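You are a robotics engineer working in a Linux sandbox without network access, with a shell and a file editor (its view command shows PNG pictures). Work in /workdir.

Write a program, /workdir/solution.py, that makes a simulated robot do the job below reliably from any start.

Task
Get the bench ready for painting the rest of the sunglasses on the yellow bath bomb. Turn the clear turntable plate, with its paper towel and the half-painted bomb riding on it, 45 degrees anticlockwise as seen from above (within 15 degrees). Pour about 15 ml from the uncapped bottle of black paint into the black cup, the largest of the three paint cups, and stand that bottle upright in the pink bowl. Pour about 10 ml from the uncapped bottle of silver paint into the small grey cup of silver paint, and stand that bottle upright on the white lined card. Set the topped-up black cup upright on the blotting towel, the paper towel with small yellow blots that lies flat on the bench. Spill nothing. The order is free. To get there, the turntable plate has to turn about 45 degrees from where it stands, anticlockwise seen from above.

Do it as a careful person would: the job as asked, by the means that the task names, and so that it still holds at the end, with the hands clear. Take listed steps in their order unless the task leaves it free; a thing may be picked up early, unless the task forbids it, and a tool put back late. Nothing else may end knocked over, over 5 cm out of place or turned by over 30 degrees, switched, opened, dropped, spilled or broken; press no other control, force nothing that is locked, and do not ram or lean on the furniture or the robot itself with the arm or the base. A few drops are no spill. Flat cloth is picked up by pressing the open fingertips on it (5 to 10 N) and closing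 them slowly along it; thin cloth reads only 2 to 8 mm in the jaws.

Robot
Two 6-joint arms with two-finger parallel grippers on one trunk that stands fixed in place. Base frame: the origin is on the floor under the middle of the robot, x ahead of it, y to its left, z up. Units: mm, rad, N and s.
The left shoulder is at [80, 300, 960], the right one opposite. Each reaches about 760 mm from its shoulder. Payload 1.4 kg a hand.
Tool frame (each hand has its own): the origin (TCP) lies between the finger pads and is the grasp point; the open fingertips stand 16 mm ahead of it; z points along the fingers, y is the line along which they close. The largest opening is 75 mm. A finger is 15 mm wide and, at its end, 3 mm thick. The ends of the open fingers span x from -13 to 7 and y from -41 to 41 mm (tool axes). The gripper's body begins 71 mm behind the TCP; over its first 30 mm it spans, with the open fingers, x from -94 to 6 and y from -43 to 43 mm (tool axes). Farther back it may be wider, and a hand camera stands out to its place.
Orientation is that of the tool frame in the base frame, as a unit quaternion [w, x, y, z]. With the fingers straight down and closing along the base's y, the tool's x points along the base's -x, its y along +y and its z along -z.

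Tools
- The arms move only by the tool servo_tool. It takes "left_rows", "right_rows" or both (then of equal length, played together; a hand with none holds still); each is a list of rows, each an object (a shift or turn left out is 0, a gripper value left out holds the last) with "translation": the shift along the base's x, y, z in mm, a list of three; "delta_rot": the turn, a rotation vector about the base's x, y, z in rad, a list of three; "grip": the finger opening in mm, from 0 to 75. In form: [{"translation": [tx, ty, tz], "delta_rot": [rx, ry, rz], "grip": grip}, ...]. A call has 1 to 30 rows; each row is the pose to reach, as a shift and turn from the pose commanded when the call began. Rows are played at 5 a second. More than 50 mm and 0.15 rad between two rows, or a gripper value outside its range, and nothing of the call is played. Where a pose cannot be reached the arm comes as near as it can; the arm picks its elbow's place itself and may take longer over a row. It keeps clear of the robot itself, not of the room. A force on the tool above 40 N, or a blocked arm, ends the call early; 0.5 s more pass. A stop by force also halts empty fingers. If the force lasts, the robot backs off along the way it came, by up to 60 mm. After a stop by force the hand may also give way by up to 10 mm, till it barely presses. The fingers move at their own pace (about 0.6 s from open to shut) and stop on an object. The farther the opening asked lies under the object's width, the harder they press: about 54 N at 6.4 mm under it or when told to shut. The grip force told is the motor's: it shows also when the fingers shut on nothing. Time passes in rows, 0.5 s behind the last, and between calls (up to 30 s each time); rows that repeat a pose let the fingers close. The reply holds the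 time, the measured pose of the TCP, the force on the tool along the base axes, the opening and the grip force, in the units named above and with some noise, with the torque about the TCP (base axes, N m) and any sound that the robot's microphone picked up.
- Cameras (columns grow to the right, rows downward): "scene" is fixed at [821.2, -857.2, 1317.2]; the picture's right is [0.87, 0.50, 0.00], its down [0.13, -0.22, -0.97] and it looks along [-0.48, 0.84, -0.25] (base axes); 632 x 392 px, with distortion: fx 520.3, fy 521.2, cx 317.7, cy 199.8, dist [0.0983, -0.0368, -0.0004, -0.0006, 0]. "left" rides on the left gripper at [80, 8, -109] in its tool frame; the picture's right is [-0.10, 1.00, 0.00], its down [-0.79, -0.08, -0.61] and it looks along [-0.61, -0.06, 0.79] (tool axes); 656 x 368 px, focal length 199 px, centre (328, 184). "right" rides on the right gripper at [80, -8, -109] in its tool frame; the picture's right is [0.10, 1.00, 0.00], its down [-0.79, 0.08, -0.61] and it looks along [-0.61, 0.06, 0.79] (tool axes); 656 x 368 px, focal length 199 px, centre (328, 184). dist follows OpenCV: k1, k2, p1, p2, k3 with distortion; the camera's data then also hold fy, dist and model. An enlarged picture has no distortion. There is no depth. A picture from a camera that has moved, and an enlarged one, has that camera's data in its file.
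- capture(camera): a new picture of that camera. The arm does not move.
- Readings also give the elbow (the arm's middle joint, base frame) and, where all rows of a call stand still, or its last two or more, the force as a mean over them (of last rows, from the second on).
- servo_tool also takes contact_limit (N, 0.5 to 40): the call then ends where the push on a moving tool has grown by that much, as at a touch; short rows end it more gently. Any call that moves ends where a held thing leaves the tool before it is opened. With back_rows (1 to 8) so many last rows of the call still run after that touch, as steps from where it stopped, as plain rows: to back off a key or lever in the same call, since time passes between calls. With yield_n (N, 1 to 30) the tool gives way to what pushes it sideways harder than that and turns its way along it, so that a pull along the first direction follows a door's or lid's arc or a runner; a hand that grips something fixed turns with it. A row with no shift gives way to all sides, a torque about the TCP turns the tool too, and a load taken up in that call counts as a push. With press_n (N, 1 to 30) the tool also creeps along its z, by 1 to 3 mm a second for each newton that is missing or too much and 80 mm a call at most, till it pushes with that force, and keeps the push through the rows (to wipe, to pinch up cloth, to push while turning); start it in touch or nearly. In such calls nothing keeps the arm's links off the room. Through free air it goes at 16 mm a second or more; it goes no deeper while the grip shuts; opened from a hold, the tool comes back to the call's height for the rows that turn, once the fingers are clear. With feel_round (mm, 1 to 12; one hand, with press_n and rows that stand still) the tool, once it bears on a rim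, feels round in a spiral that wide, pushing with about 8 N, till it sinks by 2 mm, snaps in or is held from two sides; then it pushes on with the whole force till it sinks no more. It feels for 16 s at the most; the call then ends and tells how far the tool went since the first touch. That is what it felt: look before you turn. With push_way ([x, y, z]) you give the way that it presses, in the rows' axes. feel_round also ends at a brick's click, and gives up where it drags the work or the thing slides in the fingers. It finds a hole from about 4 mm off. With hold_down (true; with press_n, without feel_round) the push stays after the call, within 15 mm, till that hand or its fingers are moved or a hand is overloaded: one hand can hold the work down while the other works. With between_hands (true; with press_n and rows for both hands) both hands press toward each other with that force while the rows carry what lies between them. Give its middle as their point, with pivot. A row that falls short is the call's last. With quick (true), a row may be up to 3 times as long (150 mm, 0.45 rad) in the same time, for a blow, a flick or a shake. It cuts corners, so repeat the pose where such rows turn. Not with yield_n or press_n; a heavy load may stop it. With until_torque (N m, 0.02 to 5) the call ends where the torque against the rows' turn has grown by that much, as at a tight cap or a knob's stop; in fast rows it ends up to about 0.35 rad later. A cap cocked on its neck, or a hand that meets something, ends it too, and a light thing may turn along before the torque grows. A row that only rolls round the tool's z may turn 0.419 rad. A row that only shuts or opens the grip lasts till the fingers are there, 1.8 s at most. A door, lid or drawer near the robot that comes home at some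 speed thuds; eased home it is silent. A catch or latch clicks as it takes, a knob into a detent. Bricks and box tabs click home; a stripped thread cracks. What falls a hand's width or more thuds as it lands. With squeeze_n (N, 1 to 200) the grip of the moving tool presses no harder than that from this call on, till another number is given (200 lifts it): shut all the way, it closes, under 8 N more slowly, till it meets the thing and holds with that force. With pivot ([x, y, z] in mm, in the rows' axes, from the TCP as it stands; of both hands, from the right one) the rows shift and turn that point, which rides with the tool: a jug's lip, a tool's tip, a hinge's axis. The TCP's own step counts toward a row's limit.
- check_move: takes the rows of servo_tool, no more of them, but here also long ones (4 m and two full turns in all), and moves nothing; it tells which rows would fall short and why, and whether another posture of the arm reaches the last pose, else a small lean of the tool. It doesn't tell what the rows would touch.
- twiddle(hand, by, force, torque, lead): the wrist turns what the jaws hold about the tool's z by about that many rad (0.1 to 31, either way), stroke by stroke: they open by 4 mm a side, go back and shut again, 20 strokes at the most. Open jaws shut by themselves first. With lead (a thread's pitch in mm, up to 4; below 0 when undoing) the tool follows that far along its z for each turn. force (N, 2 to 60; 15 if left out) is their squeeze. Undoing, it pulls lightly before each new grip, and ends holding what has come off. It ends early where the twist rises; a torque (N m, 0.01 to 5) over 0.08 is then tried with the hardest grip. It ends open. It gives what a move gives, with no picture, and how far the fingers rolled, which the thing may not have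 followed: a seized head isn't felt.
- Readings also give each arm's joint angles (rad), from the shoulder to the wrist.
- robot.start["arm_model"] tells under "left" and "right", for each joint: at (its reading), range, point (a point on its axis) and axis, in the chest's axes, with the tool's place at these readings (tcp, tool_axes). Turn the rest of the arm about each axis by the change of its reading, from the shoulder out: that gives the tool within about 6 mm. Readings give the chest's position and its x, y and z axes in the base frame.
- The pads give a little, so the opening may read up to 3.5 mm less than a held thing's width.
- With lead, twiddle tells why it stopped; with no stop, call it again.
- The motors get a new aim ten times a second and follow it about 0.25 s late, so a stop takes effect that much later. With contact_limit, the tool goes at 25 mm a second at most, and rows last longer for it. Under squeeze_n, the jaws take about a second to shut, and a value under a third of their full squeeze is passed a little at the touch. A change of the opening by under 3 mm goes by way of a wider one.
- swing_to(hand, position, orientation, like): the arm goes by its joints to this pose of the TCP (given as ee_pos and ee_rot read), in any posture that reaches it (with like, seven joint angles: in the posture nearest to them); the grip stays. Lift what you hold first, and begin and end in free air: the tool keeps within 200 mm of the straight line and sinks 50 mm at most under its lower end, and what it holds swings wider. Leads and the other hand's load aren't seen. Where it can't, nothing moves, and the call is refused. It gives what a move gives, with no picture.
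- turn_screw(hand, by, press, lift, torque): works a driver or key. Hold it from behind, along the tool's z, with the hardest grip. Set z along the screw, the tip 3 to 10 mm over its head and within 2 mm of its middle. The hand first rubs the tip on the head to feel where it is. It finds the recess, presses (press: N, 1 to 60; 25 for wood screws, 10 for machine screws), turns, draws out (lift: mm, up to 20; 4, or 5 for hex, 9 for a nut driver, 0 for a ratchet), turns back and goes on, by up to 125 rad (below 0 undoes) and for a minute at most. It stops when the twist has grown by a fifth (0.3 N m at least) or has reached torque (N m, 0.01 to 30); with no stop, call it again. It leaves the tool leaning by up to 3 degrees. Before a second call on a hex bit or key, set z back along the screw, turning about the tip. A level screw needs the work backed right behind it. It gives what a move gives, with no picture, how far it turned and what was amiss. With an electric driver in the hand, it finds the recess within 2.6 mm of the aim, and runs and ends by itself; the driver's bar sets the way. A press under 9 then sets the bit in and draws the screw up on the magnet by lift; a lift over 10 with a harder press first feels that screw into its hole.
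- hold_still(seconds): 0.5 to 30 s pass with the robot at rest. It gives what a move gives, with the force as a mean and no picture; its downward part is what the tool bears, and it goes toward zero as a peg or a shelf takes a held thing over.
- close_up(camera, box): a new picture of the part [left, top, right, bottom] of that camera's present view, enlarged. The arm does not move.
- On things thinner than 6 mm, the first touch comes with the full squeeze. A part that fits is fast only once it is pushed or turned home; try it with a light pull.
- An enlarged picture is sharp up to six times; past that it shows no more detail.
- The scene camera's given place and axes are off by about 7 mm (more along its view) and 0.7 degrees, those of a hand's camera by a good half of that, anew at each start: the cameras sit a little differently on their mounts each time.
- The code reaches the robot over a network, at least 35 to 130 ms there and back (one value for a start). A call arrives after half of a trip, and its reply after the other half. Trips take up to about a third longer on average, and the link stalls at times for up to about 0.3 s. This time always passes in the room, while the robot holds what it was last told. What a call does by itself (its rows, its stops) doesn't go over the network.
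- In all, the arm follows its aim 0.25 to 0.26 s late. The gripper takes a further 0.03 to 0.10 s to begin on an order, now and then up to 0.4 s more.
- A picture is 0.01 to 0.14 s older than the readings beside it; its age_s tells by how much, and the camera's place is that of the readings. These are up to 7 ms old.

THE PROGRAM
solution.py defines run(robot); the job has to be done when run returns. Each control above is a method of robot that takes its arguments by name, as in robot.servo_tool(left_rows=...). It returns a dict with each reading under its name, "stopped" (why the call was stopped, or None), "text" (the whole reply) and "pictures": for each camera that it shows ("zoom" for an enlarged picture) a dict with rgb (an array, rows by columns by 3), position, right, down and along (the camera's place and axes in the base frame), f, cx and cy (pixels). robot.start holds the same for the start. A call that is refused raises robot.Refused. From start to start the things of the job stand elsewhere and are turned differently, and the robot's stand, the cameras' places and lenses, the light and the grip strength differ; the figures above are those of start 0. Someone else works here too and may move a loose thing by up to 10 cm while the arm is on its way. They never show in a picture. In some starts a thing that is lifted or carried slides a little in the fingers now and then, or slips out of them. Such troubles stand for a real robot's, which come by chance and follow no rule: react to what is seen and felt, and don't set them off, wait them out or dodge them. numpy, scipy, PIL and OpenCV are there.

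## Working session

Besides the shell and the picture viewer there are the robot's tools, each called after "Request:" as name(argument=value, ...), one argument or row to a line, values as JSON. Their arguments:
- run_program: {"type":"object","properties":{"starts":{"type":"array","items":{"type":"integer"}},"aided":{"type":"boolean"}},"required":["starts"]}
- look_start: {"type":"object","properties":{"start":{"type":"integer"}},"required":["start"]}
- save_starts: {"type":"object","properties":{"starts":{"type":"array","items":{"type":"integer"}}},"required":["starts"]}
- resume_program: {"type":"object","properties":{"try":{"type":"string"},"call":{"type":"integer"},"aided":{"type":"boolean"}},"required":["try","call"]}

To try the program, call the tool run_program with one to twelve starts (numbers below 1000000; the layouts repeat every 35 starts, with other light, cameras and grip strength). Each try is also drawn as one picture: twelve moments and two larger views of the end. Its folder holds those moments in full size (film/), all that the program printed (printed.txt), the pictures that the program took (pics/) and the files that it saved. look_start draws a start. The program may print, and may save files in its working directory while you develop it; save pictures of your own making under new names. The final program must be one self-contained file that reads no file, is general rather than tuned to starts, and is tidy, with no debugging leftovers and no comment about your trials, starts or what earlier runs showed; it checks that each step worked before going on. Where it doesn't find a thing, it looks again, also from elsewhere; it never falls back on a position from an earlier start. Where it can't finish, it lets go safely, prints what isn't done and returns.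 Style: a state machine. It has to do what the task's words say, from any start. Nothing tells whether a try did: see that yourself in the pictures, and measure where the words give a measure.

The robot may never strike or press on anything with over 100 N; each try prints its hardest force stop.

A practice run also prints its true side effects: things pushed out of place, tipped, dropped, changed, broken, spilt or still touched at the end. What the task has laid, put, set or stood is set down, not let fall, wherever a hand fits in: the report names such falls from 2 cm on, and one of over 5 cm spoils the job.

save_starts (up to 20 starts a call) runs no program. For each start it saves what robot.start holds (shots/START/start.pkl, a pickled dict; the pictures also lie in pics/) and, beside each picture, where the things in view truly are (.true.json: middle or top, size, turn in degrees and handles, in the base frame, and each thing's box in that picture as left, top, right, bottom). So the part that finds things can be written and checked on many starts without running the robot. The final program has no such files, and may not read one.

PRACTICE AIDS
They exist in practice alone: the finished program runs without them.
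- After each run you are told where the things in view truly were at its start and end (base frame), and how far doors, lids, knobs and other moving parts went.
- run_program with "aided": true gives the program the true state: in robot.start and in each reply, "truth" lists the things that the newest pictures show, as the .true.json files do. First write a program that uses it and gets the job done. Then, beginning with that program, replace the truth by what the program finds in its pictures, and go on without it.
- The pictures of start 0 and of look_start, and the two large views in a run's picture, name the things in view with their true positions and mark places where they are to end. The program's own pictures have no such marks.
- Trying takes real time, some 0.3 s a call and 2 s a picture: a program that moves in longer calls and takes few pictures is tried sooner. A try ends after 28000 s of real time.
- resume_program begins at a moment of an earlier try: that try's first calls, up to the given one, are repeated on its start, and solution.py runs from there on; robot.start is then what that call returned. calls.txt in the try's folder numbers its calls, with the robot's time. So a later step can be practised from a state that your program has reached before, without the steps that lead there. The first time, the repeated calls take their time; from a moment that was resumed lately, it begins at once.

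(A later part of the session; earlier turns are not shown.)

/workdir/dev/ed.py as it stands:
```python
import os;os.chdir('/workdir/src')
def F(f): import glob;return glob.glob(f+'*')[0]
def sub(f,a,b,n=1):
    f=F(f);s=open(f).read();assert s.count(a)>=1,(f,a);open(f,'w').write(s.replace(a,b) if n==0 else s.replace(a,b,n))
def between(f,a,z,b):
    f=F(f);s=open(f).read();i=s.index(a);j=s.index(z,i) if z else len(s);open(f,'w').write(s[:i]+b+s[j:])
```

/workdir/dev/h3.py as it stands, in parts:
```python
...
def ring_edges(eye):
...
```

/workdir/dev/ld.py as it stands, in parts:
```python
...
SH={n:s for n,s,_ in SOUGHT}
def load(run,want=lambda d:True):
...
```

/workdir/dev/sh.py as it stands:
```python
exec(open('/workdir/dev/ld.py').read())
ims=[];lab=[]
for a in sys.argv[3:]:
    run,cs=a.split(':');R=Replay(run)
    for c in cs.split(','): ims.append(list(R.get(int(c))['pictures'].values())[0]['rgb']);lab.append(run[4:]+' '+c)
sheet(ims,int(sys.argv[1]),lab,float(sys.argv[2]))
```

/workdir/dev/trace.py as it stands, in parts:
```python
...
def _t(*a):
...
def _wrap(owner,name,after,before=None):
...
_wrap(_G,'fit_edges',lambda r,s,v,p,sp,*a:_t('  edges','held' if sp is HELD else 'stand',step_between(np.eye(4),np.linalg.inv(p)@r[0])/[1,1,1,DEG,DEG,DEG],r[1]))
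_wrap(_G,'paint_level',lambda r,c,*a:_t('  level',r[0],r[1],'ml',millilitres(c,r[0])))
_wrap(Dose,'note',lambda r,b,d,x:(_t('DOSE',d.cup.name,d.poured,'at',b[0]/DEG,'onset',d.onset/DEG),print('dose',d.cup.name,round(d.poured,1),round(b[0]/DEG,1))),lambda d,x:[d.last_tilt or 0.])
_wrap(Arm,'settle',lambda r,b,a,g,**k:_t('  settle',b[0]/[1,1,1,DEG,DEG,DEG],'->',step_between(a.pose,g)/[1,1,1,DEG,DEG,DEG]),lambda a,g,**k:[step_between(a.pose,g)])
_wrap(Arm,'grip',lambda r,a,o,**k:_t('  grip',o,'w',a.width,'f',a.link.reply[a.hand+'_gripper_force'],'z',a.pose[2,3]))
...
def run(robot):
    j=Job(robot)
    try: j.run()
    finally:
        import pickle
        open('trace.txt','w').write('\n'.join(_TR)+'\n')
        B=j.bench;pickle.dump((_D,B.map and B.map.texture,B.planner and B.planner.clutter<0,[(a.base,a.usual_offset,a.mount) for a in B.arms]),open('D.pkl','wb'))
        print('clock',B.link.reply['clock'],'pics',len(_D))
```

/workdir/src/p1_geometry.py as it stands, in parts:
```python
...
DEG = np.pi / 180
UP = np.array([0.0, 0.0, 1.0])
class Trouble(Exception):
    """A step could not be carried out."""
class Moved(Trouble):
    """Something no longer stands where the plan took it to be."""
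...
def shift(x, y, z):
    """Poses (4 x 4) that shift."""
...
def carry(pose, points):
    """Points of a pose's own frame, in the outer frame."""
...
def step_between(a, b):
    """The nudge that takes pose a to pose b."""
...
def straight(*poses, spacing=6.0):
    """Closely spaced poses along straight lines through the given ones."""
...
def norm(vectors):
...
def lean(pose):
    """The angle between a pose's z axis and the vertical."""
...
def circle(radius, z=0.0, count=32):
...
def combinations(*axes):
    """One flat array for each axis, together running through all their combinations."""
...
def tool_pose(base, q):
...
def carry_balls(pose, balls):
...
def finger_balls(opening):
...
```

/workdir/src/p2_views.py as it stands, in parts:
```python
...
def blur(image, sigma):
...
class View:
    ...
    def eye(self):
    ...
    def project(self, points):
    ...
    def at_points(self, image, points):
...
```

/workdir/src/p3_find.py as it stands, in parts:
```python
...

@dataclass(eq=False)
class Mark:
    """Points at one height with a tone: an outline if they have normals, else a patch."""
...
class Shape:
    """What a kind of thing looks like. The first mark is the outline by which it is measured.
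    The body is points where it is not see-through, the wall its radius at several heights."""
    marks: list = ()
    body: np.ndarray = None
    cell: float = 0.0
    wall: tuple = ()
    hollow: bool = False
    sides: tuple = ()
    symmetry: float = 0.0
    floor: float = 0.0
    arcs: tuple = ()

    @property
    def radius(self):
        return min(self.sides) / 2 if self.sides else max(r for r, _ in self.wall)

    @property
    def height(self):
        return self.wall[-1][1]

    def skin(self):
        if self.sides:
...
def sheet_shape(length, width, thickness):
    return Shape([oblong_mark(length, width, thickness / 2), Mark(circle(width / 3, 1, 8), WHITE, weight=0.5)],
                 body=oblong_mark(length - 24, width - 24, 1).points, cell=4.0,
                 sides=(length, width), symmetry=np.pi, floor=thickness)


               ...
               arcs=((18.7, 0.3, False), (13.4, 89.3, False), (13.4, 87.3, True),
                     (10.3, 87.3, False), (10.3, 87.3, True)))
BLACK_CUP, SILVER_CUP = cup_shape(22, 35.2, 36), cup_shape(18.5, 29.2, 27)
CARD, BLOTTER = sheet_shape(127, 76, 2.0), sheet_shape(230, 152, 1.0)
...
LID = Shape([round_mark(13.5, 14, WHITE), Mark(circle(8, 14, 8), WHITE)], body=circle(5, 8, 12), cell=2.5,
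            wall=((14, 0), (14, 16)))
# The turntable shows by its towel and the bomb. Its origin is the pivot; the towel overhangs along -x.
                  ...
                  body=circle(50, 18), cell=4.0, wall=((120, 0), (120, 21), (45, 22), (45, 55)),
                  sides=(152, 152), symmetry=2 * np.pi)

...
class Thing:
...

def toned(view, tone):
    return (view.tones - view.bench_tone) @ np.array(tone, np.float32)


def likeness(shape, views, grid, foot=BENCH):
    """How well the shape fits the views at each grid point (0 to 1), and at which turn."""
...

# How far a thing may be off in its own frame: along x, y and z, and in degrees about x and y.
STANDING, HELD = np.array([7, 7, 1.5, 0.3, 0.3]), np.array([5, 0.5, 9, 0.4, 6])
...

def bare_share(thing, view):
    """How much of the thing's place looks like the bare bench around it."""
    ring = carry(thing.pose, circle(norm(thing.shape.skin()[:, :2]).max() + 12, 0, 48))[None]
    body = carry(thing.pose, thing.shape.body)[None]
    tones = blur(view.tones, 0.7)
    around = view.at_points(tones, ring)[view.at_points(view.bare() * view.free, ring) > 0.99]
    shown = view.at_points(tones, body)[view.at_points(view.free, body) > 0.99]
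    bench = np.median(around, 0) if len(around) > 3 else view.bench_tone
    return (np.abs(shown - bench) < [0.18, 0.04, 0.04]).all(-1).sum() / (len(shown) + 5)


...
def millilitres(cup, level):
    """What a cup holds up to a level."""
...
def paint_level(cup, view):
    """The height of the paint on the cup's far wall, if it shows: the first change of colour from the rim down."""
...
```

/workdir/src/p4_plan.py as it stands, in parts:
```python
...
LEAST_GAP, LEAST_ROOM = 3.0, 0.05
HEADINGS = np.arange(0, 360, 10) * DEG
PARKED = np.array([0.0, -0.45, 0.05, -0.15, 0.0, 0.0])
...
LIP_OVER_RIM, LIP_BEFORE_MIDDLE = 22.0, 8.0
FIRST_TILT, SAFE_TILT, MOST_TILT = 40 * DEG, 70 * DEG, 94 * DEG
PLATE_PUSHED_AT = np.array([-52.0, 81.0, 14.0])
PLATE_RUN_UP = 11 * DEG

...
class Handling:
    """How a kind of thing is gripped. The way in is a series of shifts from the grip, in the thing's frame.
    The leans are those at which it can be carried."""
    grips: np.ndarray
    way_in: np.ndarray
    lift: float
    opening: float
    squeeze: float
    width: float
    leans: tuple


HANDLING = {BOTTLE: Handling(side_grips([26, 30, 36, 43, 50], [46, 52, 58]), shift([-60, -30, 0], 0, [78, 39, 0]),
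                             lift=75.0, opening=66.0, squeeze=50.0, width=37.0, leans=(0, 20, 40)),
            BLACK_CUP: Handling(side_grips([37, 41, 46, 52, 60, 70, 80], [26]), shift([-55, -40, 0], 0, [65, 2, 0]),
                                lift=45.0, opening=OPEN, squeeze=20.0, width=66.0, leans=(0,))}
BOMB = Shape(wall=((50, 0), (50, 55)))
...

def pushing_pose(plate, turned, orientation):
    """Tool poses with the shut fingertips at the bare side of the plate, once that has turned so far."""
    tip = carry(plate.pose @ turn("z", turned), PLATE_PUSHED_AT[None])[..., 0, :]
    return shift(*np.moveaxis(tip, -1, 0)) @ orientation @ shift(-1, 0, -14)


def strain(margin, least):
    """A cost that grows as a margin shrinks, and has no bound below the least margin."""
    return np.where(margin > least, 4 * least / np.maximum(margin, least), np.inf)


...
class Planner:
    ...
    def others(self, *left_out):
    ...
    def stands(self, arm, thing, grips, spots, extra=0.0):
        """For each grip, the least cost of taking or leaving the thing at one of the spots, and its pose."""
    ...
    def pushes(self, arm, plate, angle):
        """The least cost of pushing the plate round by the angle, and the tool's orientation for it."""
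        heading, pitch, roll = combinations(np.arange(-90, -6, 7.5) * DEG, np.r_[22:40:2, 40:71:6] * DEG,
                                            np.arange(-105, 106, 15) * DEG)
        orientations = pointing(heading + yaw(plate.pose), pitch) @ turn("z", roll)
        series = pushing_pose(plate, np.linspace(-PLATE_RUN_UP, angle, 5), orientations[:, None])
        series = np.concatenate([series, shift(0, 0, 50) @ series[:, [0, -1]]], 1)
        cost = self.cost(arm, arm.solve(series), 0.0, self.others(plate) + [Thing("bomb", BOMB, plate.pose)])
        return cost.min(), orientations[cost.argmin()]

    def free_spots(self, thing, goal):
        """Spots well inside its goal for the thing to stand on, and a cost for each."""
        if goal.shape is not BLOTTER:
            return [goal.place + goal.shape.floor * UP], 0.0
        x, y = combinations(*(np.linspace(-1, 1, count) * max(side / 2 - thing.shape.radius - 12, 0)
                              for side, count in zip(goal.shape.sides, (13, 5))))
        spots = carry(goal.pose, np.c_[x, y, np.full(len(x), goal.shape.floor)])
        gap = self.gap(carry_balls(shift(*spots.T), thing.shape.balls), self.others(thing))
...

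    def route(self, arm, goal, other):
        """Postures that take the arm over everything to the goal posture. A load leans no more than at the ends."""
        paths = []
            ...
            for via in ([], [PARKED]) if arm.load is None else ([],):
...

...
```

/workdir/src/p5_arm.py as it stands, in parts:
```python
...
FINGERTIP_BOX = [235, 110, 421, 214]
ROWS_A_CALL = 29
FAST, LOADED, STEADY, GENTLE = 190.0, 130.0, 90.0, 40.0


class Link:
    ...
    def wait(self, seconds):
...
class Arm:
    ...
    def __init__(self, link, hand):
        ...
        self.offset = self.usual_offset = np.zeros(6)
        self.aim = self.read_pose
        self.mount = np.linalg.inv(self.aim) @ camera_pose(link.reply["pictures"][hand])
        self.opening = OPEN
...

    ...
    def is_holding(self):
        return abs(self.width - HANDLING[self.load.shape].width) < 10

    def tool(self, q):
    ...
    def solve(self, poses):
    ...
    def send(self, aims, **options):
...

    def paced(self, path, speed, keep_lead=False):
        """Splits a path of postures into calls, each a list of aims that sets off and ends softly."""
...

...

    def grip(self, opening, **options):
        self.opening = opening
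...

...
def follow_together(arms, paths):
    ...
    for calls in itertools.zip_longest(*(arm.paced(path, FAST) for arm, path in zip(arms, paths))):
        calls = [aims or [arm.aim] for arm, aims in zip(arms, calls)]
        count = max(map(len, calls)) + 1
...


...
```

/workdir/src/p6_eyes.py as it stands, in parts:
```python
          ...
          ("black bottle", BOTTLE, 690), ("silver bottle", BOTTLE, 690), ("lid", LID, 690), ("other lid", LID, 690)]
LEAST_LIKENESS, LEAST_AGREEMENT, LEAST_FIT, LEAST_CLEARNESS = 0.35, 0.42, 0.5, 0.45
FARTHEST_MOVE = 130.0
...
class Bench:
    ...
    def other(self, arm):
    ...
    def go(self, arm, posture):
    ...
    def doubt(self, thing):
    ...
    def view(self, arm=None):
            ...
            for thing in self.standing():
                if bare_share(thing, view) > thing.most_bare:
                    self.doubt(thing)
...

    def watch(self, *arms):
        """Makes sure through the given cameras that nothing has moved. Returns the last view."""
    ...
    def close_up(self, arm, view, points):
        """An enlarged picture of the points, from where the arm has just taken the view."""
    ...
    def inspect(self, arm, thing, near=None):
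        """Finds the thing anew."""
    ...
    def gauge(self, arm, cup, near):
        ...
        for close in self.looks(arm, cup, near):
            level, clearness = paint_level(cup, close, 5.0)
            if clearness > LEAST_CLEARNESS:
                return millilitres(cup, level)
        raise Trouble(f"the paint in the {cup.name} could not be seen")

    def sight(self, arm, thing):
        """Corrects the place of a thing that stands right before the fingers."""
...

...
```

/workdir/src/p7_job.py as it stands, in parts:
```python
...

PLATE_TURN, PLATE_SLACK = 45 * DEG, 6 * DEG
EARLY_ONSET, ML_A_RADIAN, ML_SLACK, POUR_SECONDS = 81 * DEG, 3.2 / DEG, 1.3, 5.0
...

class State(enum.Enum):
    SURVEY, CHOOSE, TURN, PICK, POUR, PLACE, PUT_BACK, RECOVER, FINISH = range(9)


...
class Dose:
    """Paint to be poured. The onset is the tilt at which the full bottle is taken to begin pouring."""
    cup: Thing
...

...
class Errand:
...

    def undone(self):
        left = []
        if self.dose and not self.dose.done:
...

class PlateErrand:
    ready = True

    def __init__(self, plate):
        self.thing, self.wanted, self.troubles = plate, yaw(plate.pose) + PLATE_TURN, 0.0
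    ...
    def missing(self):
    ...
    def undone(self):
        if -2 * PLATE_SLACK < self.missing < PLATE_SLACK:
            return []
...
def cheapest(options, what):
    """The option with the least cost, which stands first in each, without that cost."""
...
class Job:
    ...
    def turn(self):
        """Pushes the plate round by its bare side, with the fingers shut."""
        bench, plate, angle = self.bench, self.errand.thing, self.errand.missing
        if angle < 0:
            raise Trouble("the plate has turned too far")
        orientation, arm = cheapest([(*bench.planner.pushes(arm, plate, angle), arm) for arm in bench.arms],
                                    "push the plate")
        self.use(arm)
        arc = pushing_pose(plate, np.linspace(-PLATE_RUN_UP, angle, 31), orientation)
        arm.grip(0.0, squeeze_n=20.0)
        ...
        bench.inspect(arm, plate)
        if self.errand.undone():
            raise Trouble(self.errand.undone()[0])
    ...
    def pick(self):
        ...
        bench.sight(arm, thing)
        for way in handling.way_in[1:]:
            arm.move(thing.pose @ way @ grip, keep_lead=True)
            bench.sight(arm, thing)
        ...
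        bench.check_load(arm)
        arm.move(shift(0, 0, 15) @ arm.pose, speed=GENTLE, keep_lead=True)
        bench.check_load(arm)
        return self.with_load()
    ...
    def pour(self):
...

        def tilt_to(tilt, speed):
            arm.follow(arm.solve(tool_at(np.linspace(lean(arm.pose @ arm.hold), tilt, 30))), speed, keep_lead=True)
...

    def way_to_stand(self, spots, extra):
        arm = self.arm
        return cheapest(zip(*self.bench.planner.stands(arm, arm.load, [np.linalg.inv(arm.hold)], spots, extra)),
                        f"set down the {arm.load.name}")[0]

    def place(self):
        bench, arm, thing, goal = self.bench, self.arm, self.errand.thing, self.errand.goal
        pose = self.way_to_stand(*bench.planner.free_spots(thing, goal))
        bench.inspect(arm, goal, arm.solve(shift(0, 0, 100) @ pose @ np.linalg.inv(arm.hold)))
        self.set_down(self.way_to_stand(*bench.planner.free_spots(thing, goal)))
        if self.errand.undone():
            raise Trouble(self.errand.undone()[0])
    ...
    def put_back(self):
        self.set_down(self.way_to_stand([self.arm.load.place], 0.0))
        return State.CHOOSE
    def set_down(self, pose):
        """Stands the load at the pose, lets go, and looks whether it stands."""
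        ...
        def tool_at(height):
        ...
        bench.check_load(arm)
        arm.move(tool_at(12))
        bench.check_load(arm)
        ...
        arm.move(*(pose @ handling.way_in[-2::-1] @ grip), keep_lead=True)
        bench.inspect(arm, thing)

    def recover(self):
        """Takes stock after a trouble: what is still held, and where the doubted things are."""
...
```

```bash
cd /workdir; python3 - <<'E'
import json,glob
seen=set()
for f in glob.glob('shots/0/pics/*.true.json'):
    T=json.load(open(f));T=T['things'] if isinstance(T,dict) else T
    for t in T:
        if t['name'] not in seen and any(k in t['name'] for k in ('turntable','sprayed','brush','bomb')): seen.add(t['name']);print({k:v for k,v in t.items() if k not in('box',)})
E
OMP_NUM_THREADS=1 python3 dev/pt.py 009_start0 009_start1 009_start10 | sed 's/\[\[.*\]\] //' | cut -c1-170; grep -n "refine" runs/009_start0/trace.txt | sed -n 11,12p; OMP_NUM_THREADS=1 python3 dev/sh.py 2 1.2 009_start0:44,58
```

```text
{'name': 'turntable plate', 'centre': [772.0, -29.0, 916.0], 'handles': [[733.0, 36.0, 916.0]], 'moves': 'turns', 'axis': [0.0, 0.0, 1.0], 'pivot': [772.0, -29.0, 918.0], 'now': 0.0, 'shut_open': [0.0, 360.0]}
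{'name': 'unpainted bath bomb', 'centre': [670.0, 485.0, 935.0], 'size': [68.0, 68.0, 34.0], 'yaw': -145.0, 'tilt': 0, 'foot_top_z': [918.0, 952.0]}
{'name': 'mint green paintbrush', 'centre': [637.0, 55.0, 904.0], 'size': [166.0, 7.0, 7.0], 'yaw': -12.0, 'tilt': 1, 'foot_top_z': [899.0, 909.0]}
009_start0
  survey [772.1 -24.4] 32.72158079800044
  36 0.0 [772.0, -29.0, 918.0] None None tip [-579.9   47.4  211. ] z [0.45, -0.27, -0.85] x [-0.71, 0.47, -0.53]
  39 0.0 [772.0, -29.0, 918.0] [-4.6  3.9 36. ] tip [-34.2  90.7  69.1] z [0.78, -0.44, -0.43] x [0.38, 0.9, -0.23]
  41 0.0 [772.0, -29.0, 918.0] [-4.6  3.9 36. ] tip [-35.1  88.9  27.2] z [0.78, -0.45, -0.43] x [0.39, 0.89, -0.23]
  45 11.7 [772.0, -29.0, 918.0] [-4.4  4.1 36. ] tip [-40.7  89.3   4.6] z [0.68, -0.59, -0.44] x [0.56, 0.8, -0.23]
  50 30.8 [772.0, -29.0, 918.0] [-4.1  3.5 36. ] tip [-44.9  88.3  12.3] z [0.44, -0.78, -0.45] x [0.78, 0.58, -0.24]
  57 54.1 [773.0, -29.0, 918.0] [-4.2  2.6 36. ] tip [-82.6 268.8 165.7] z [0.13, -0.63, -0.77] x [-0.16, 0.75, -0.64]
  58 54.1 [773.0, -29.0, 918.0] [-4.2  2.6 36. ] tip [-82.6 268.8 165.7] z [0.13, -0.63, -0.77] x [-0.16, 0.75, -0.64]
009_start1
  survey [ 756.4 -452.1] 30.844167398244416
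  36 0.0 [772.0, -429.0, 918.0] None None tip [-366.9  385.4  200.8] z [0.38, -0.24, -0.89] x [-0.77, 0.45, -0.45]
  39 0.0 [772.0, -429.0, 918.0] [-4.6  3.9 36. ] tip [-41.3  91.6  67.6] z [0.4, -0.69, -0.6] x [-0.87, -0.5, -0.01]
  41 0.0 [772.0, -429.0, 918.0] [-4.6  3.9 36. ] tip [-36.1  90.2  28.7] z [0.41, -0.7, -0.58] x [-0.86, -0.5, -0.01]
  46 1.4 [772.0, -429.0, 918.0] [-4.5  4.1 36. ] tip [-53.   79.2   5.7] z [0.4, -0.7, -0.59] x [-0.87, -0.49, -0.01]
  51 20.2 [772.0, -429.0, 918.0] [-4.5  4.  36. ] tip [-62.5  78.6   8. ] z [0.11, -0.79, -0.6] x [-0.99, -0.15, 0.01]
  58 45.5 [774.0, -428.0, 918.0] [ 5.8 -6.8 36. ] tip [-30.2 178.2 131.4] z [0.03, -0.65, -0.76] x [-0.06, 0.76, -0.65]
  59 45.5 [774.0, -428.0, 918.0] [ 5.8 -6.8 36. ] tip [-30.2 178.2 131.4] z [0.03, -0.65, -0.76] x [-0.06, 0.76, -0.65]
009_start10
  survey [825.2  21.5] 32.46549562957179
  36 0.0 [822.0, 21.0, 918.0] None None tip [-650.7   30.5  211.5] z [0.44, -0.28, -0.85] x [-0.72, 0.46, -0.52]
  39 0.0 [822.0, 21.0, 918.0] [-4.6  3.9 36. ] tip [-33.2  88.7  66.1] z [0.72, -0.56, -0.4] x [-0.67, -0.7, -0.24]
  41 0.0 [822.0, 21.0, 918.0] [-4.6  3.9 36. ] tip [-34.2  90.2  29.5] z [0.72, -0.56, -0.4] x [-0.67, -0.7, -0.24]
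  45 5.3 [822.0, 21.0, 918.0] [-4.8  3.6 36. ] tip [-49.9  78.8   5.7] z [0.68, -0.61, -0.4] x [-0.72, -0.65, -0.24]
  50 21.7 [822.0, 21.0, 918.0] [-3.8  3.4 36. ] tip [-63.4  82.3  11.6] z [0.45, -0.78, -0.43] x [-0.89, -0.38, -0.25]
  57 70.2 [828.0, 21.0, 918.0] [-4.3  3.9 36. ] tip [ 93.1 297.1 133.7] z [-0.56, -0.3, -0.77] x [0.68, 0.37, -0.63]
  58 70.2 [828.0, 21.0, 918.0] [-4.3  3.9 36. ] tip [ 93.1 297.1 133.7] z [-0.56, -0.3, -0.77] x [0.68, 0.37, -0.63]
39:58 88.8   refine [775.2 -23.8] 86.28 0.89
67:85 118.8   refine [489.9 -21.7] -0.00 0.71Traceback (most recent call last):
  File "/workdir/dev/sh.py", line 5, in <module>
    for c in cs.split(','): ims.append(list(R.get(int(c))['pictures'].values())[0]['rgb']);lab.append(run[4:]+' '+c)
                                       ~~~~~~~~~~~~~~~~~~~~~~~~~~~~~~~~~~~~~~~~^^^
IndexError: list index out of range
```

View /workdir/v/a.png

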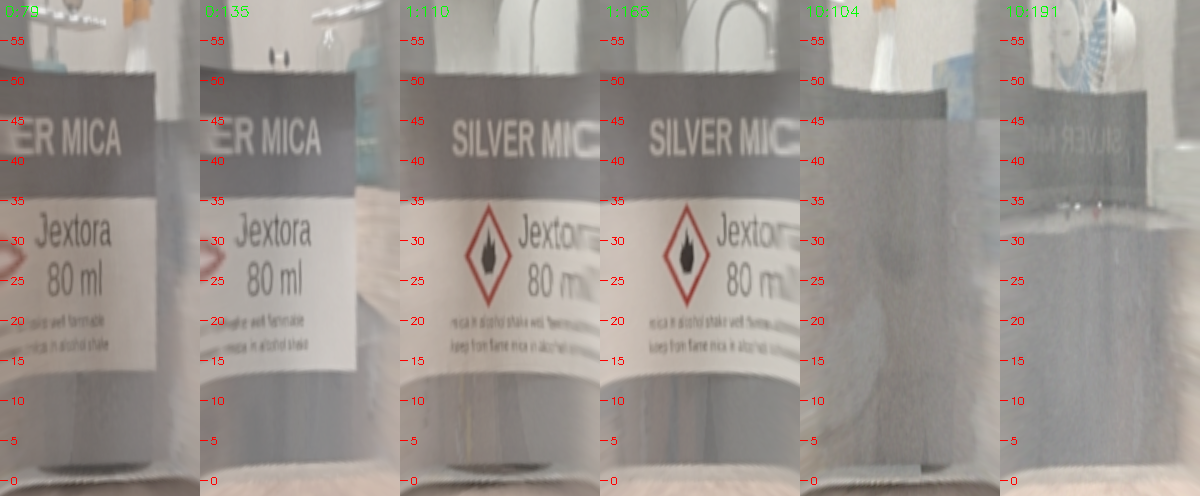

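```bash
cd /workdir; OMP_NUM_THREADS=1 python3 dev/sh.py 2 1.0 009_start0:45,58 009_start1:51,59; python3 - <<'E'
import pickle
L=pickle.load(open('/workdir/runs/009_start10/log.pkl','rb'))
for i in range(42,57):
    n,k,r=L[i]
    h='left' if 'left_rows' in k else 'right'
    T={t['name']:t for t in r.get('truth') or []}
    print(i,n,len(k.get(h+'_rows',[])),r.get(h+'_ee_pos'),r.get(h+'_wrist_force'),T.get('turntable plate',{}).get('now'),T.get('turntable plate',{}).get('pivot'))
E
```

```text
42 servo_tool 2 [733.3, 77.6, 929.7] [0.2, 0.0, 2.0] 0.0 [822.0, 21.0, 918.0]
43 servo_tool 2 [734.1, 77.2, 920.8] [-0.9, 0.8, 0.5] 0.0 [822.0, 21.0, 918.0]
44 servo_tool 8 [722.8, 51.1, 913.9] [2.5, 0.7, -0.9] 5.3 [822.0, 21.0, 918.0]
45 capture 0 None None 5.3 [822.0, 21.0, 918.0]
46 servo_tool 2 [721.8, 50.2, 914.5] [6.5, -0.9, -1.8] 5.4 [822.0, 21.0, 918.0]
47 servo_tool 2 [715.9, 45.9, 918.3] [7.0, -2.6, -2.0] 8.1 [822.0, 21.0, 918.0]
48 servo_tool 2 [715.8, 46.4, 918.4] [7.7, -2.8, -1.6] 8.1 [822.0, 21.0, 918.0]
49 servo_tool 8 [707.5, 17.4, 920.7] [-8.2, 2.6, -0.9] 21.7 [822.0, 21.0, 918.0]
50 capture 0 None None 21.7 [822.0, 21.0, 918.0]
51 servo_tool 2 [711.7, 15.9, 920.3] [-8.0, 4.3, -0.4] 24.2 [824.0, 21.0, 918.0]
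52 servo_tool 2 [711.5, 15.0, 919.8] [-6.9, 3.0, 1.9] 24.5 [824.0, 21.0, 918.0]
53 servo_tool 2 [713.8, 16.5, 922.7] [-1.7, -0.2, 1.0] 25.1 [825.0, 22.0, 919.0]
54 servo_tool 11 [731.3, -8.4, 945.2] [-7.7, 4.3, 0.5] 70.2 [828.0, 21.0, 918.0]
55 servo_tool 9 [715.8, 1.0, 951.5] [8.6, -5.2, -1.6] 70.2 [828.0, 21.0, 918.0]
56 servo_tool 22 [508.7, 50.7, 1045.0] [4.9, -2.9, 2.4] 70.2 [828.0, 21.0, 918.0]
```

View /workdir/v/a.png

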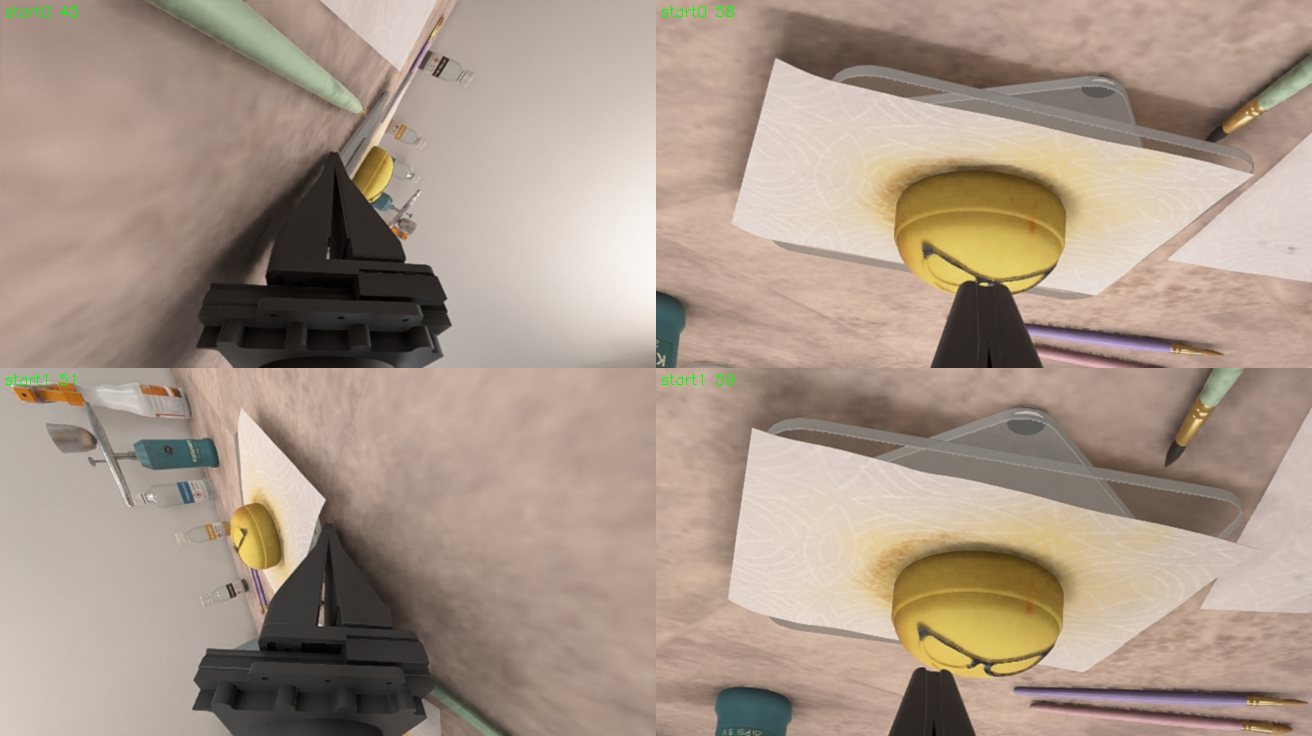

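```bash
cd /workdir; cp -r src /tmp/src_009; python3 - <<'E'
exec(open('dev/ed.py').read())
# ---- p3
sub('p3','    arcs: tuple = ()\n','    arcs: tuple = ()\n    most_bare: float = 0.15\n')
sub('p3','''    The body is points where it is not see-through, the wall its radius at several heights."""''','''    The body is points where it is not see-through; a share of these may still pass for bare bench.
    The wall is its radius at several heights, the arcs the level edges that show from the side."""''')
sub('p3','(10.3, 87.3, False), (10.3, 87.3, True)))','(10.3, 87.3, False), (10.3, 87.3, True)), most_bare=0.5)')
sub('p3','wall=((14, 0), (14, 16)))','wall=((14, 0), (14, 16)), most_bare=0.5)')
sub('p3','symmetry=2 * np.pi)','symmetry=2 * np.pi, most_bare=0.5)')
sub('p3','symmetry=np.pi, floor=thickness)','symmetry=np.pi, floor=thickness, most_bare=0.22)')
between('p3','''    @property
    def most_bare''','def toned','\n')
sub('p3','\n\n\n\ndef toned','\n\n\ndef toned') if '\n\n\n\ndef toned' in open(F('p3')).read() else None
between('p3','# How far a thing may be off in its own frame','def bare_share','''def ring_edges(_, eye):
    """The same for the ring round a bottle's neck, which looks alike however the paint lies."""
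    middle = np.tile(circle(12.1, 88.3), (2, 1))
    normals = np.cross(np.cross(UP, middle), middle - eye) * np.repeat([1, -1], len(middle) // 2)[:, None]
    normals /= norm(normals)[:, None]
    return middle + norm(normals * (1.6, 1.6, 1.15))[:, None] * normals, normals


# How far a thing may be off in its own frame: along x, y and z, and in degrees about x and y.
STANDING, HELD = np.array([7, 7, 1.5, 0.3, 0.3]), np.array([5, 0.5, 10, 0.5, 5])


def fit_edges(edges, view, pose, spread):
    """Fits the edges of a round thing to a view from beside it. Returns its pose, and the fit (0 to 1)."""
    points, normals = edges
    tones = blur(view.tones * np.float32([1, 2, 2]), 0.7)
    chance = np.random.default_rng(0)
    waist = points[:, 2].mean()
    finest = np.clip(np.ptp(points[:, 2]) / 50, 0.42, 0.8)

    def moved(steps):
        x, y, z, roll, pitch = steps.T
        return pose @ shift(x, y, z + waist) @ turn("y", pitch * DEG) @ turn("x", roll * DEG) @ shift(0, 0, -waist)

    best = np.zeros((1, 5))
    for scale, gap, kept in ((1, 2.6, 60), (0.4, 2, 30), (0.25, 1.5, 30), (0.15, 1.2, 20), (0.08, 1, 10), (0.05, 1, 10)):
        steps = best[chance.integers(len(best), size=2500)]
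        steps = np.r_[best, steps + chance.normal(size=steps.shape) * np.maximum(scale * spread, 0.1)]
        inner, outer = (view.at_points(tones, carry(moved(steps), points + side * gap * finest * normals))
                        for side in (-1, 1))
        fit = np.tanh(norm(inner - outer) / 0.3).mean(1) - 0.05 * np.tanh(steps[:, [0, 4]] ** 2 / 60).sum(1)
        best = steps[np.argsort(-fit)[:kept]]
    return moved(np.median(best, 0)), fit.max()


''')
# ---- p4
sub('p4','''PLATE_PUSHED_AT = np.array([-52.0, 81.0, 14.0])
PLATE_RUN_UP = 11 * DEG''','''PLATE_SIDE, PLATE_TOP, PLATE_RUN_UP = 76.0, 20.0, 10.0
PLATE_PUSHED_AT = np.array([-50.0, PLATE_SIDE + 5, 15.0])''')
between('p4','def pushing_pose','def strain','''def pushing_pose(plate, turned, orientation, clear=0.0):
    """Tool poses with the shut fingertips at the bare side of the plate, or clear of it, once it has turned so far."""
    tip = carry(plate.pose @ turn("z", turned) @ shift(0, clear, 0), PLATE_PUSHED_AT[None])[..., 0, :]
    return shift(*np.moveaxis(tip, -1, 0)) @ orientation @ shift(-1, 0, -14)


''')
between('p4','        series = pushing_pose(plate, np.linspace(-PLATE','    def free_spots','''        turned = np.linspace(0, angle, 4)
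        series = pushing_pose(plate, turned, orientations[:, None])
        ends = shift(0, 0, 50) @ pushing_pose(plate, turned[[0, -1]], orientations[:, None], PLATE_RUN_UP)
        cost = self.cost(arm, arm.solve(np.concatenate([series, ends], 1)), 0.0,
                         self.others(plate) + [Thing("bomb", BOMB, plate.pose)])
        _, y, z, radius = carry_balls(np.linalg.inv(plate.pose @ turn("z", turned)) @ series,
                                      np.concatenate(finger_balls(0.0))).T
        on_towel = (np.minimum(PLATE_SIDE - y, PLATE_TOP + 6 - z) + radius).max((0, 1))
        cost += 2 * np.maximum(on_towel - 2, 0)
        return cost.min(), orientations[cost.argmin()]

''')
between('p4','    def free_spots','    def route(','''    def free_spots(self, thing, goal=None):
        """Spots for the thing to stand on, well inside a goal or else round its old place, and a cost for each."""
        if goal is None:
            x, y = combinations(*[np.linspace(-75, 75, 7)] * 2)
            spots = thing.place + np.c_[x, y, 0 * x]
        elif goal.shape is BLOTTER:
            x, y = combinations(*(np.linspace(-1, 1, count) * (side / 2 - thing.shape.radius - 12)
                                  for side, count in zip(goal.shape.sides, (13, 5))))
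            spots = carry(goal.pose, np.c_[x, y, np.full(len(x), goal.shape.floor)])
        else:
            return [goal.place + goal.shape.floor * UP], 0.0
        gap = self.gap(carry_balls(shift(*spots.T), thing.shape.balls), self.others(thing))
        return spots, strain(gap, LEAST_GAP) + 2 * np.hypot(x / x.max(), y / y.max())

''')
sub('p4','''    The leans are those at which it can be carried."""''','''    The leans are those at which it can be carried, the edges those by which it is followed in the fingers."""''')
sub('p4','''    width: float
    leans: tuple
''','''    leans: tuple
    edges: callable
''')
sub('p4','width=37.0, leans=(0, 20, 40))','leans=(0, 20, 40), edges=ring_edges)')
sub('p4','width=66.0, leans=(0,))','leans=(0,), edges=side_edges)')
sub('p4','FIRST_TILT, SAFE_TILT, MOST_TILT = 40 * DEG, 70 * DEG, 94 * DEG','FIRST_TILT, SAFE_TILT, MOST_TILT = 40 * DEG, 75 * DEG, 94 * DEG')
# ---- p5
sub('p5','''ROWS_A_CALL = 29
FAST, LOADED, STEADY, GENTLE = 190.0, 130.0, 90.0, 40.0
''','''# A pace is a speed, and how far the tool goes before its readings are looked at again.
FAST, LOADED, STEADY, GENTLE = (190.0, 950.0), (130.0, 650.0), (90.0, 450.0), (40.0, 11.0)
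JOINT_FRICTION = np.array([3.0, 8.0, 6.0, 5.0, 6.0, 4.5]) / 1000
''')
sub('p5','''        self.aim = self.read_pose
        self.mount''','''        self.drive = self.sag = np.zeros(6)
        self.aim = self.read_pose
        self.mount''')
sub('p5','return abs(self.width - HANDLING[self.load.shape].width) < 10','return self.width > 12')
between('p5','    def paced(','    def grip(','''    def paced(self, path, pace):
        """Splits a path of postures into calls, each of which sets off and ends softly."""
        speed, stride = pace
        tools = self.tool(path)
        steps = step_between(tools[:-1], tools[1:])
        effort = np.max([norm(steps[:, :3]), 290 * norm(steps[:, 3:]),
                         220 * np.abs(np.diff(path, axis=0)).max(1)], 0)
        along = np.r_[0, np.cumsum(effort + 1e-6)]
        calls = int(along[-1] / stride) + 1
        rows = np.arange(int(5 * along[-1] / calls / speed) + 3)
        shares = np.minimum(np.minimum(rows, rows[::-1]) + 0.5, 3)
        done = (np.arange(calls)[:, None] + np.cumsum(shares) / shares.sum()) / calls
        return np.stack([np.interp(done * along[-1], along, q) for q in path.T], -1)

    def aims(self, postures):
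        """Aims for the postures. Each joint is led by as much as its friction and the load keep it back."""
        leads = []
        for change in np.diff(postures, axis=0, prepend=[self.joints]):
            self.drive = np.clip(self.drive + change / 0.005, -1, 1)
            leads.append(JOINT_FRICTION * self.drive + self.sag)
        return list(tool_pose(self.read_base, postures - self.offset + leads))

    def follow(self, path, pace):
        for postures in self.paced(path, pace):
            aims = self.aims(postures)
            self.send(aims + aims[-1:])
            self.sag = np.clip(self.sag + 0.7 * (postures[-1] - self.joints), -0.025, 0.025)

    def move(self, *poses, pace=STEADY):
        """Moves the tool along straight lines."""
        self.follow(self.solve(straight(self.pose, *poses)), pace)

    def settle(self, goal, within=1.3):
        """Brings the tool closely to a goal that is near."""
        for _ in range(3):
            miss = step_between(self.pose, goal)
            if norm(miss[:3]) > within or norm(miss[3:]) > 0.6 * DEG * within:
                self.move(goal, pace=GENTLE)

''')
sub('p5','''        calls = [aims or [arm.aim] for arm, aims in zip(arms, calls)]''','''        calls = [[arm.aim] if postures is None else arm.aims(postures) for arm, postures in zip(arms, calls)]''')
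# ---- p6
sub('p6','> thing.most_bare:','> thing.shape.most_bare + 0.15 * thing.false_alarms:')
sub('p6','LEAST_LIKENESS, LEAST_AGREEMENT, LEAST_FIT, LEAST_CLEARNESS = 0.35, 0.42, 0.5, 0.45','LEAST_LIKENESS, LEAST_AGREEMENT, LEAST_FIT = 0.35, 0.42, 0.45')
sub('p6','''            level, clearness = paint_level(cup, close, 5.0)
            if clearness > LEAST_CLEARNESS:
''','''            level = paint_level(cup, close)
            if level:
''')
between('p6','    def sight(',None,'''    def fit_near(self, arm, shape, pose, edges, spread):
        """Fits a thing before the arm's camera anew, by the given kind of edges."""
        view = self.watch(arm)
        points, normals = edges(shape, (np.linalg.inv(pose) @ view.pose)[:3, 3])
        close = self.close_up(arm, view, carry(pose, np.r_[points + 0.5 * spread[2] * UP, points - 2 * spread[2] * UP]))
        return fit_edges((points, normals), close, pose, spread)

    def sight(self, arm, thing):
        """Corrects the place of a thing that stands right before the fingers."""
        pose, fit = self.fit_near(arm, thing.shape, thing.pose, side_edges, STANDING)
        if fit < LEAST_FIT or norm((pose - thing.pose)[:2, 3]) > 8:
            self.doubt(thing)
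            raise Moved(f"the {thing.name} does not show before the fingers")
        thing.pose[:2, 3] = pose[:2, 3]

    def check_load(self, arm):
        """Looks at how the load sits in the fingers."""
        shape = arm.load.shape
        pose, fit = self.fit_near(arm, shape, None, HANDLING[shape].edges, HELD)


''')
E
sed -n '/def fit_near/,$p' src/p6_eyes.py | head -3
```

```text
    def fit_near(self, arm, shape, pose, edges, spread):
        """Fits a thing before the arm's camera anew, by the given kind of edges."""
        view = self.watch(arm)
```

```bash
cd /workdir; python3 - <<'E'
exec(open('dev/ed.py').read())
between('p6','    def fit_near(',None,'''    def fit_near(self, arm, view, shape, pose, edges, spread):
        """Fits a thing that the arm's view shows near by, by the given kind of edges."""
        points, normals = edges(shape, (np.linalg.inv(pose) @ view.pose)[:3, 3])
        close = self.close_up(arm, view, carry(pose, np.r_[points + 0.5 * spread[2] * UP, points - 2 * spread[2] * UP]))
        return fit_edges((points, normals), close, pose, spread)

    def sight(self, arm, thing):
        """Corrects the place of a thing that stands right before the fingers."""
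        pose, fit = self.fit_near(arm, self.watch(arm), thing.shape, thing.pose, side_edges, STANDING)
        if fit < LEAST_FIT or norm((pose - thing.pose)[:2, 3]) > 8:
            self.doubt(thing)
            raise Moved(f"the {thing.name} does not show before the fingers")
        thing.pose[:2, 3] = pose[:2, 3]

    def check_load(self, arm):
        """Looks at how the load sits in the fingers. Returns whether it has slid."""
        if not arm.is_holding():
            raise Trouble(f"the {arm.load.name} is not in the fingers")
        view = self.watch(arm)
        shape, held = arm.load.shape, arm.pose @ arm.hold
        pose, fit = self.fit_near(arm, view, shape, held, HANDLING[shape].edges, HELD)
        waist = shift(0, 0, 0.7 * shape.height)
        change = step_between(np.eye(4), np.linalg.inv(held @ waist) @ pose @ waist)
        slid = fit > LEAST_FIT and (abs(change[2]) > 2.2 or abs(change[0]) > 5 or norm(change[3:]) > 3 * DEG)
        if slid:
            arm.hold = np.linalg.inv(arm.pose) @ pose
        return slid


''')
between('p7','PLATE_TURN, PLATE_SLACK','class State','''PLATE_TURN, PLATE_SLACK = 45 * DEG, 9 * DEG
POUR_ONSET, ML_A_RADIAN, ML_SLACK, POUR_SECONDS = 82.3 * DEG, 3.6 / DEG, 1.3, 4.0
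MOST_TROUBLES, MOST_STEPS = 6, 80


''')
between('p7','''    """Paint to be poured.''','''@dataclass(eq=False)
class Errand''','''    """Paint to be poured, in portions that each aim a little short of what is missing.
    The onset is the tilt beyond which more will come out."""
    cup: Thing
    wanted: float
    before: float = None
    poured: float = 0.0
    onset: float = POUR_ONSET

    @property
    def done(self):
        return self.poured > self.wanted - ML_SLACK

    @property
    def tilt(self):
        return min(self.onset + (self.wanted - self.poured) / ML_A_RADIAN, MOST_TILT)

    def note(self, in_cup):
        if self.before is None:
            self.before = in_cup
        self.poured = in_cup - self.before


''')
sub('p7','if -2 * PLATE_SLACK < self.missing < PLATE_SLACK:','if -1.5 * PLATE_SLACK < self.missing < PLATE_SLACK:')
sub('p7','''class PlateErrand:
    ready = True

''','''class PlateErrand:
''')
sub('p7','''    def undone(self):
        if -1.5''','''    @property
    def ready(self):
        return self.missing > 0

    def undone(self):
        if -1.5''')
between('p7','        if angle < 0:','        orientation, arm','')
between('p7','        arc = pushing_pose','        if self.errand.undone():','''        arc = pushing_pose(plate, np.linspace(0, angle, 12), orientation)
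        before, after = pushing_pose(plate, [0, angle], orientation, PLATE_RUN_UP)
        arm.grip(0.0, squeeze_n=20.0)
        bench.go(arm, arm.solve(shift(0, 0, 50) @ before))
        bench.watch(arm)
        arm.move(shift(0, 0, 12) @ before, pace=GENTLE)
        bench.watch(arm)
        arm.move(before, pace=GENTLE)
        arm.settle(before, within=2.5)
        arm.move(*arc, pace=GENTLE)
        bench.view(arm)
        arm.move(after, shift(0, 0, 10) @ after, pace=GENTLE)
        arm.move(shift(0, 0, 50) @ after)
        plate.pose = plate.pose @ turn("z", angle)
        pivot = plate.place
        bench.inspect(arm, plate)
        plate.pose[:3, 3] = pivot
''')
sub('p7','arm.move(thing.pose @ way @ grip, keep_lead=True)','arm.move(thing.pose @ way @ grip, pace=handling.pace)')
sub('p7','speed=GENTLE, keep_lead=True)\n        bench.check_load','pace=GENTLE)\n        bench.check_load')
between('p7','        def tilt_to(tilt, speed)','    def way_to_stand','''        def tilt_to(tilt, pace):
            arm.move(*tool_at(np.linspace(lean(arm.pose @ arm.hold), tilt, 9)[1:]), pace=pace)

        bench.go(arm, arm.solve(tool_at(FIRST_TILT)))
        slid = bench.check_load(arm)
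        arm.settle(tool_at(FIRST_TILT), within=6.0)
        try:
            tilt_to(SAFE_TILT, STEADY)
            bench.watch(None, bench.other(arm))
            if bench.check_load(arm) or slid:
                dose.onset -= 1.5 * DEG
            tilt_to(dose.tilt, GENTLE)
            bench.link.wait(POUR_SECONDS)
            bench.view(arm)
            dose.onset = max(dose.onset, lean(arm.pose @ arm.hold))
        finally:
            tilt_to(FIRST_TILT, STEADY)
        if dose.onset > MOST_TILT - DEG:
            raise Trouble(f"too little paint comes out of the {arm.load.name}")
        return State.POUR

''')
sub('p7','''    def way_to_stand(self, spots, extra):
        arm = self.arm
        return cheapest(zip(*self.bench.planner.stands(arm, arm.load, [np.linalg.inv(arm.hold)], spots, extra)),
''','''    def way_to_stand(self, goal=None):
        """The best pose in which to leave the load, as it is held."""
        planner, arm = self.bench.planner, self.arm
        return cheapest(zip(*planner.stands(arm, arm.load, [np.linalg.inv(arm.hold)], *planner.free_spots(arm.load, goal))),
''')
sub('p7','''        bench, arm, thing, goal = self.bench, self.arm, self.errand.thing, self.errand.goal
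        pose = self.way_to_stand(*bench.planner.free_spots(thing, goal))
        bench.inspect(arm, goal, arm.solve(shift(0, 0, 100) @ pose @ np.linalg.inv(arm.hold)))
        self.set_down(self.way_to_stand(*bench.planner.free_spots(thing, goal)))
''','''        arm, goal = self.arm, self.errand.goal
        self.bench.inspect(arm, goal, arm.solve(shift(0, 0, 100) @ self.way_to_stand(goal) @ np.linalg.inv(arm.hold)))
        self.set_down(self.way_to_stand(goal))
''')
sub('p7','self.way_to_stand([self.arm.load.place], 0.0)','self.way_to_stand()')
between('p7','        arm.move(tool_at(12))','        bench.inspect(arm, thing)\n\n    def recover','''        arm.move(tool_at(18))
        bench.check_load(arm)
        arm.settle(tool_at(8), within=2.0)
        arm.move(tool_at(-2.5), pace=GENTLE)
        if arm.pose[2, 3] > tool_at(-1)[2, 3]:
            arm.move(tool_at(-2.5), pace=GENTLE)
        arm.grip(handling.opening)
        arm.load, thing.pose = None, pose
        grip = np.linalg.inv(pose) @ arm.pose
        arm.move(pose @ handling.way_in[1] @ grip, pace=handling.pace)
        arm.move(pose @ handling.way_in[0] @ grip)
''')
sub('p7','''        for way in handling.way_in[1:]:
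            arm.move(thing.pose @ way @ grip, pace=handling.pace)''','''        for way, pace in zip(handling.way_in[1:], (STEADY, handling.pace)):
            arm.move(thing.pose @ way @ grip, pace=pace)''')
s=open(F('p5')).read();i=s.index('# A pace is');j=s.index('JOINT_FRICTION =');P=s[i:j];sub('p5',P,'')
sub('p4','HEADINGS = ',P+'HEADINGS = ')
sub('p4','    lift: float\n','    pace: tuple\n    lift: float\n')
sub('p4','lift=75.0','STEADY, lift=75.0');sub('p4','lift=45.0','GENTLE, lift=45.0')
import os;os.chdir('/workdir')
s=open('dev/trace.py').read()
s=s.replace("""lambda r,c,*a:_t('  level',r[0],r[1],'ml',millilitres(c,r[0])))""","""lambda r,c,*a:_t('  level',r,'ml',millilitres(c,r or 0)))""")
i=s.index("_wrap(Dose");j=s.index("_wrap(Arm,'settle'")
s=s[:i]+"""_wrap(Dose,'note',lambda r,d,x:(_t('DOSE',d.cup.name,d.poured,'onset',d.onset/DEG,'next',d.tilt/DEG),d.poured and print('dose',round(d.poured,1),round(d.onset/DEG,1))))
def _moved(r,a,*P,pace=STEADY):
    _t('  move',pace[0],step_between(a.pose,P[-1])/[1,1,1,DEG,DEG,DEG],'sag',(a.sag*1e3).round().astype(int))
_wrap(Arm,'move',_moved)
_M=[]
_wrap(Arm,'send',lambda r,a,*x,**k:_M.append((len(ROBOT.log)-1,a.hand,a.pose,a.hold if a.load else None,a.load and a.load.name)))
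"""+s[j:]
s=s.replace("for a in B.arms]),open","for a in B.arms],_M),open")
open('dev/trace.py','w').write(s)
s=open('dev/rec.py').read().replace('> 650','> 900').replace('> 1500','> 2100');open('dev/rec.py','w').write(s)
E
cat > dev/h4.py <<'E'
exec(open('/workdir/dev/ld.py').read())
mode=sys.argv[1]
for run in sys.argv[2:]:
    T=open(f'runs/{run}/trace.txt').read().split('\n');C={int(l.split()[0]) for l in T if 'edges '+mode in l}
    h=None;print('\n',run,end=' ')
    for v in load(run,lambda d:d['tag']=='close'):
        if not v.held: h=None
        if v.call not in C: continue
        if mode=='held':
            if h is None: h=v.hold;print('\n ',v.load,end=': ')
            p=v.tool@h;sh=SH[v.load];E=HANDLING[sh].edges;sp=HELD
        else:
            t=min([v.W[n] for n in ('black bottle','silver bottle','black cup')],key=lambda t:norm(v.project(carry(t.pose,[[0,0,t.shape.height/2]]))[0]-v.size/2));p=t.pose;sh=t.shape;E=side_edges;sp=STANDING
        pose,fit=fit_edges(E(sh,(np.linalg.inv(p)@v.pose)[:3,3]),v,p,sp)
        g=shift(0,0,.7*sh.height);c=step_between(np.eye(4),np.linalg.inv(p@g)@pose@g)
        print('%d%s:%.0f,%.0f,%.0f(%d)'%(v.call,'T'*int(lean(p)>1),c[0],c[2] if mode=='held' else c[1],c[4]/DEG,fit*100),end=' ')
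E
(OMP_NUM_THREADS=1 python3 dev/h4.py held 009_start{0,1,10} > /tmp/a 2>&1 &  OMP_NUM_THREADS=1 python3 dev/h4.py stand 009_start{0,1,10} >/tmp/b 2>&1; wait); cat /tmp/a /tmp/b
```

```text
 009_start0 
  silver bottle: 79:-0,0,-1(88) 82:-0,0,-1(88) 88:-1,0,-2(76) 92T:-1,-0,-2(67) 109:-1,0,-2(74) 113T:-0,0,-2(74) 135:-0,0,-1(87) 138:-0,0,-1(87) 
  black bottle: 178:1,1,-1(91) 181:0,0,-2(91) 187:-0,0,-1(89) 191T:-1,-0,-2(70) 209:1,1,-1(91) 214T:-2,-0,-2(58) 235:-0,0,-2(88) 238:0,0,-2(90) 
 009_start1 
  silver bottle: 110:-1,-0,-2(88) 113:0,0,-2(84) 120:0,0,-1(88) 124T:-2,-0,-2(53) 140:0,0,-1(88) 144T:-2,-1,-2(54) 165:-0,0,-1(88) 168:1,1,-1(87) 
  black bottle: 213:-1,0,-1(87) 216:-1,1,-1(87) 
  black bottle: 242:-2,0,-2(86) 245:-1,1,-1(86) 254:-0,1,-1(88) 258T:-2,0,-2(59) 280:-1,0,-2(78) 283:-1,0,-2(83) 
 009_start10 
  silver bottle: 104:-1,0,-1(88) 107:0,0,-1(88) 113:-1,-0,-2(79) 116T:-1,-0,-2(60) 141:-0,0,-1(85) 147T:-1,-0,-1(76) 164:1,1,-1(83) 169T:-1,0,-1(69) 191:-1,-0,-1(85) 194:-1,0,-1(84) 
  black bottle: 227:0,0,-2(93) 230:0,-0,-2(92) 245:0,0,-2(89) 250T:-0,-0,-2(72) 272:1,0,-2(88) 275:-0,-0,-2(88) 
 009_start0 66:1,0,0(68) 69:3,0,-0(68) 75:-2,0,-1(75) 164:1,-0,0(74) 167:1,-1,-1(74) 173:-1,0,-0(79) 
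 009_start1 95:1,0,0(64) 98:-1,-0,-1(62) 104:0,1,-1(72) 185:1,0,1(58) 197:0,0,-0(56) 200:2,0,-1(68) 206:0,-0,0(74) 230:1,1,1(64) 233:0,-0,-1(66) 238:-0,-0,0(72) 
 009_start10 71:1,0,1(63) 74:2,-1,-1(65) 90:-1,-0,0(61) 93:1,-1,-1(64) 97:0,-1,0(73) 211:0,-1,1(75) 214:1,0,-0(73) 220:0,1,-0(81) 
```

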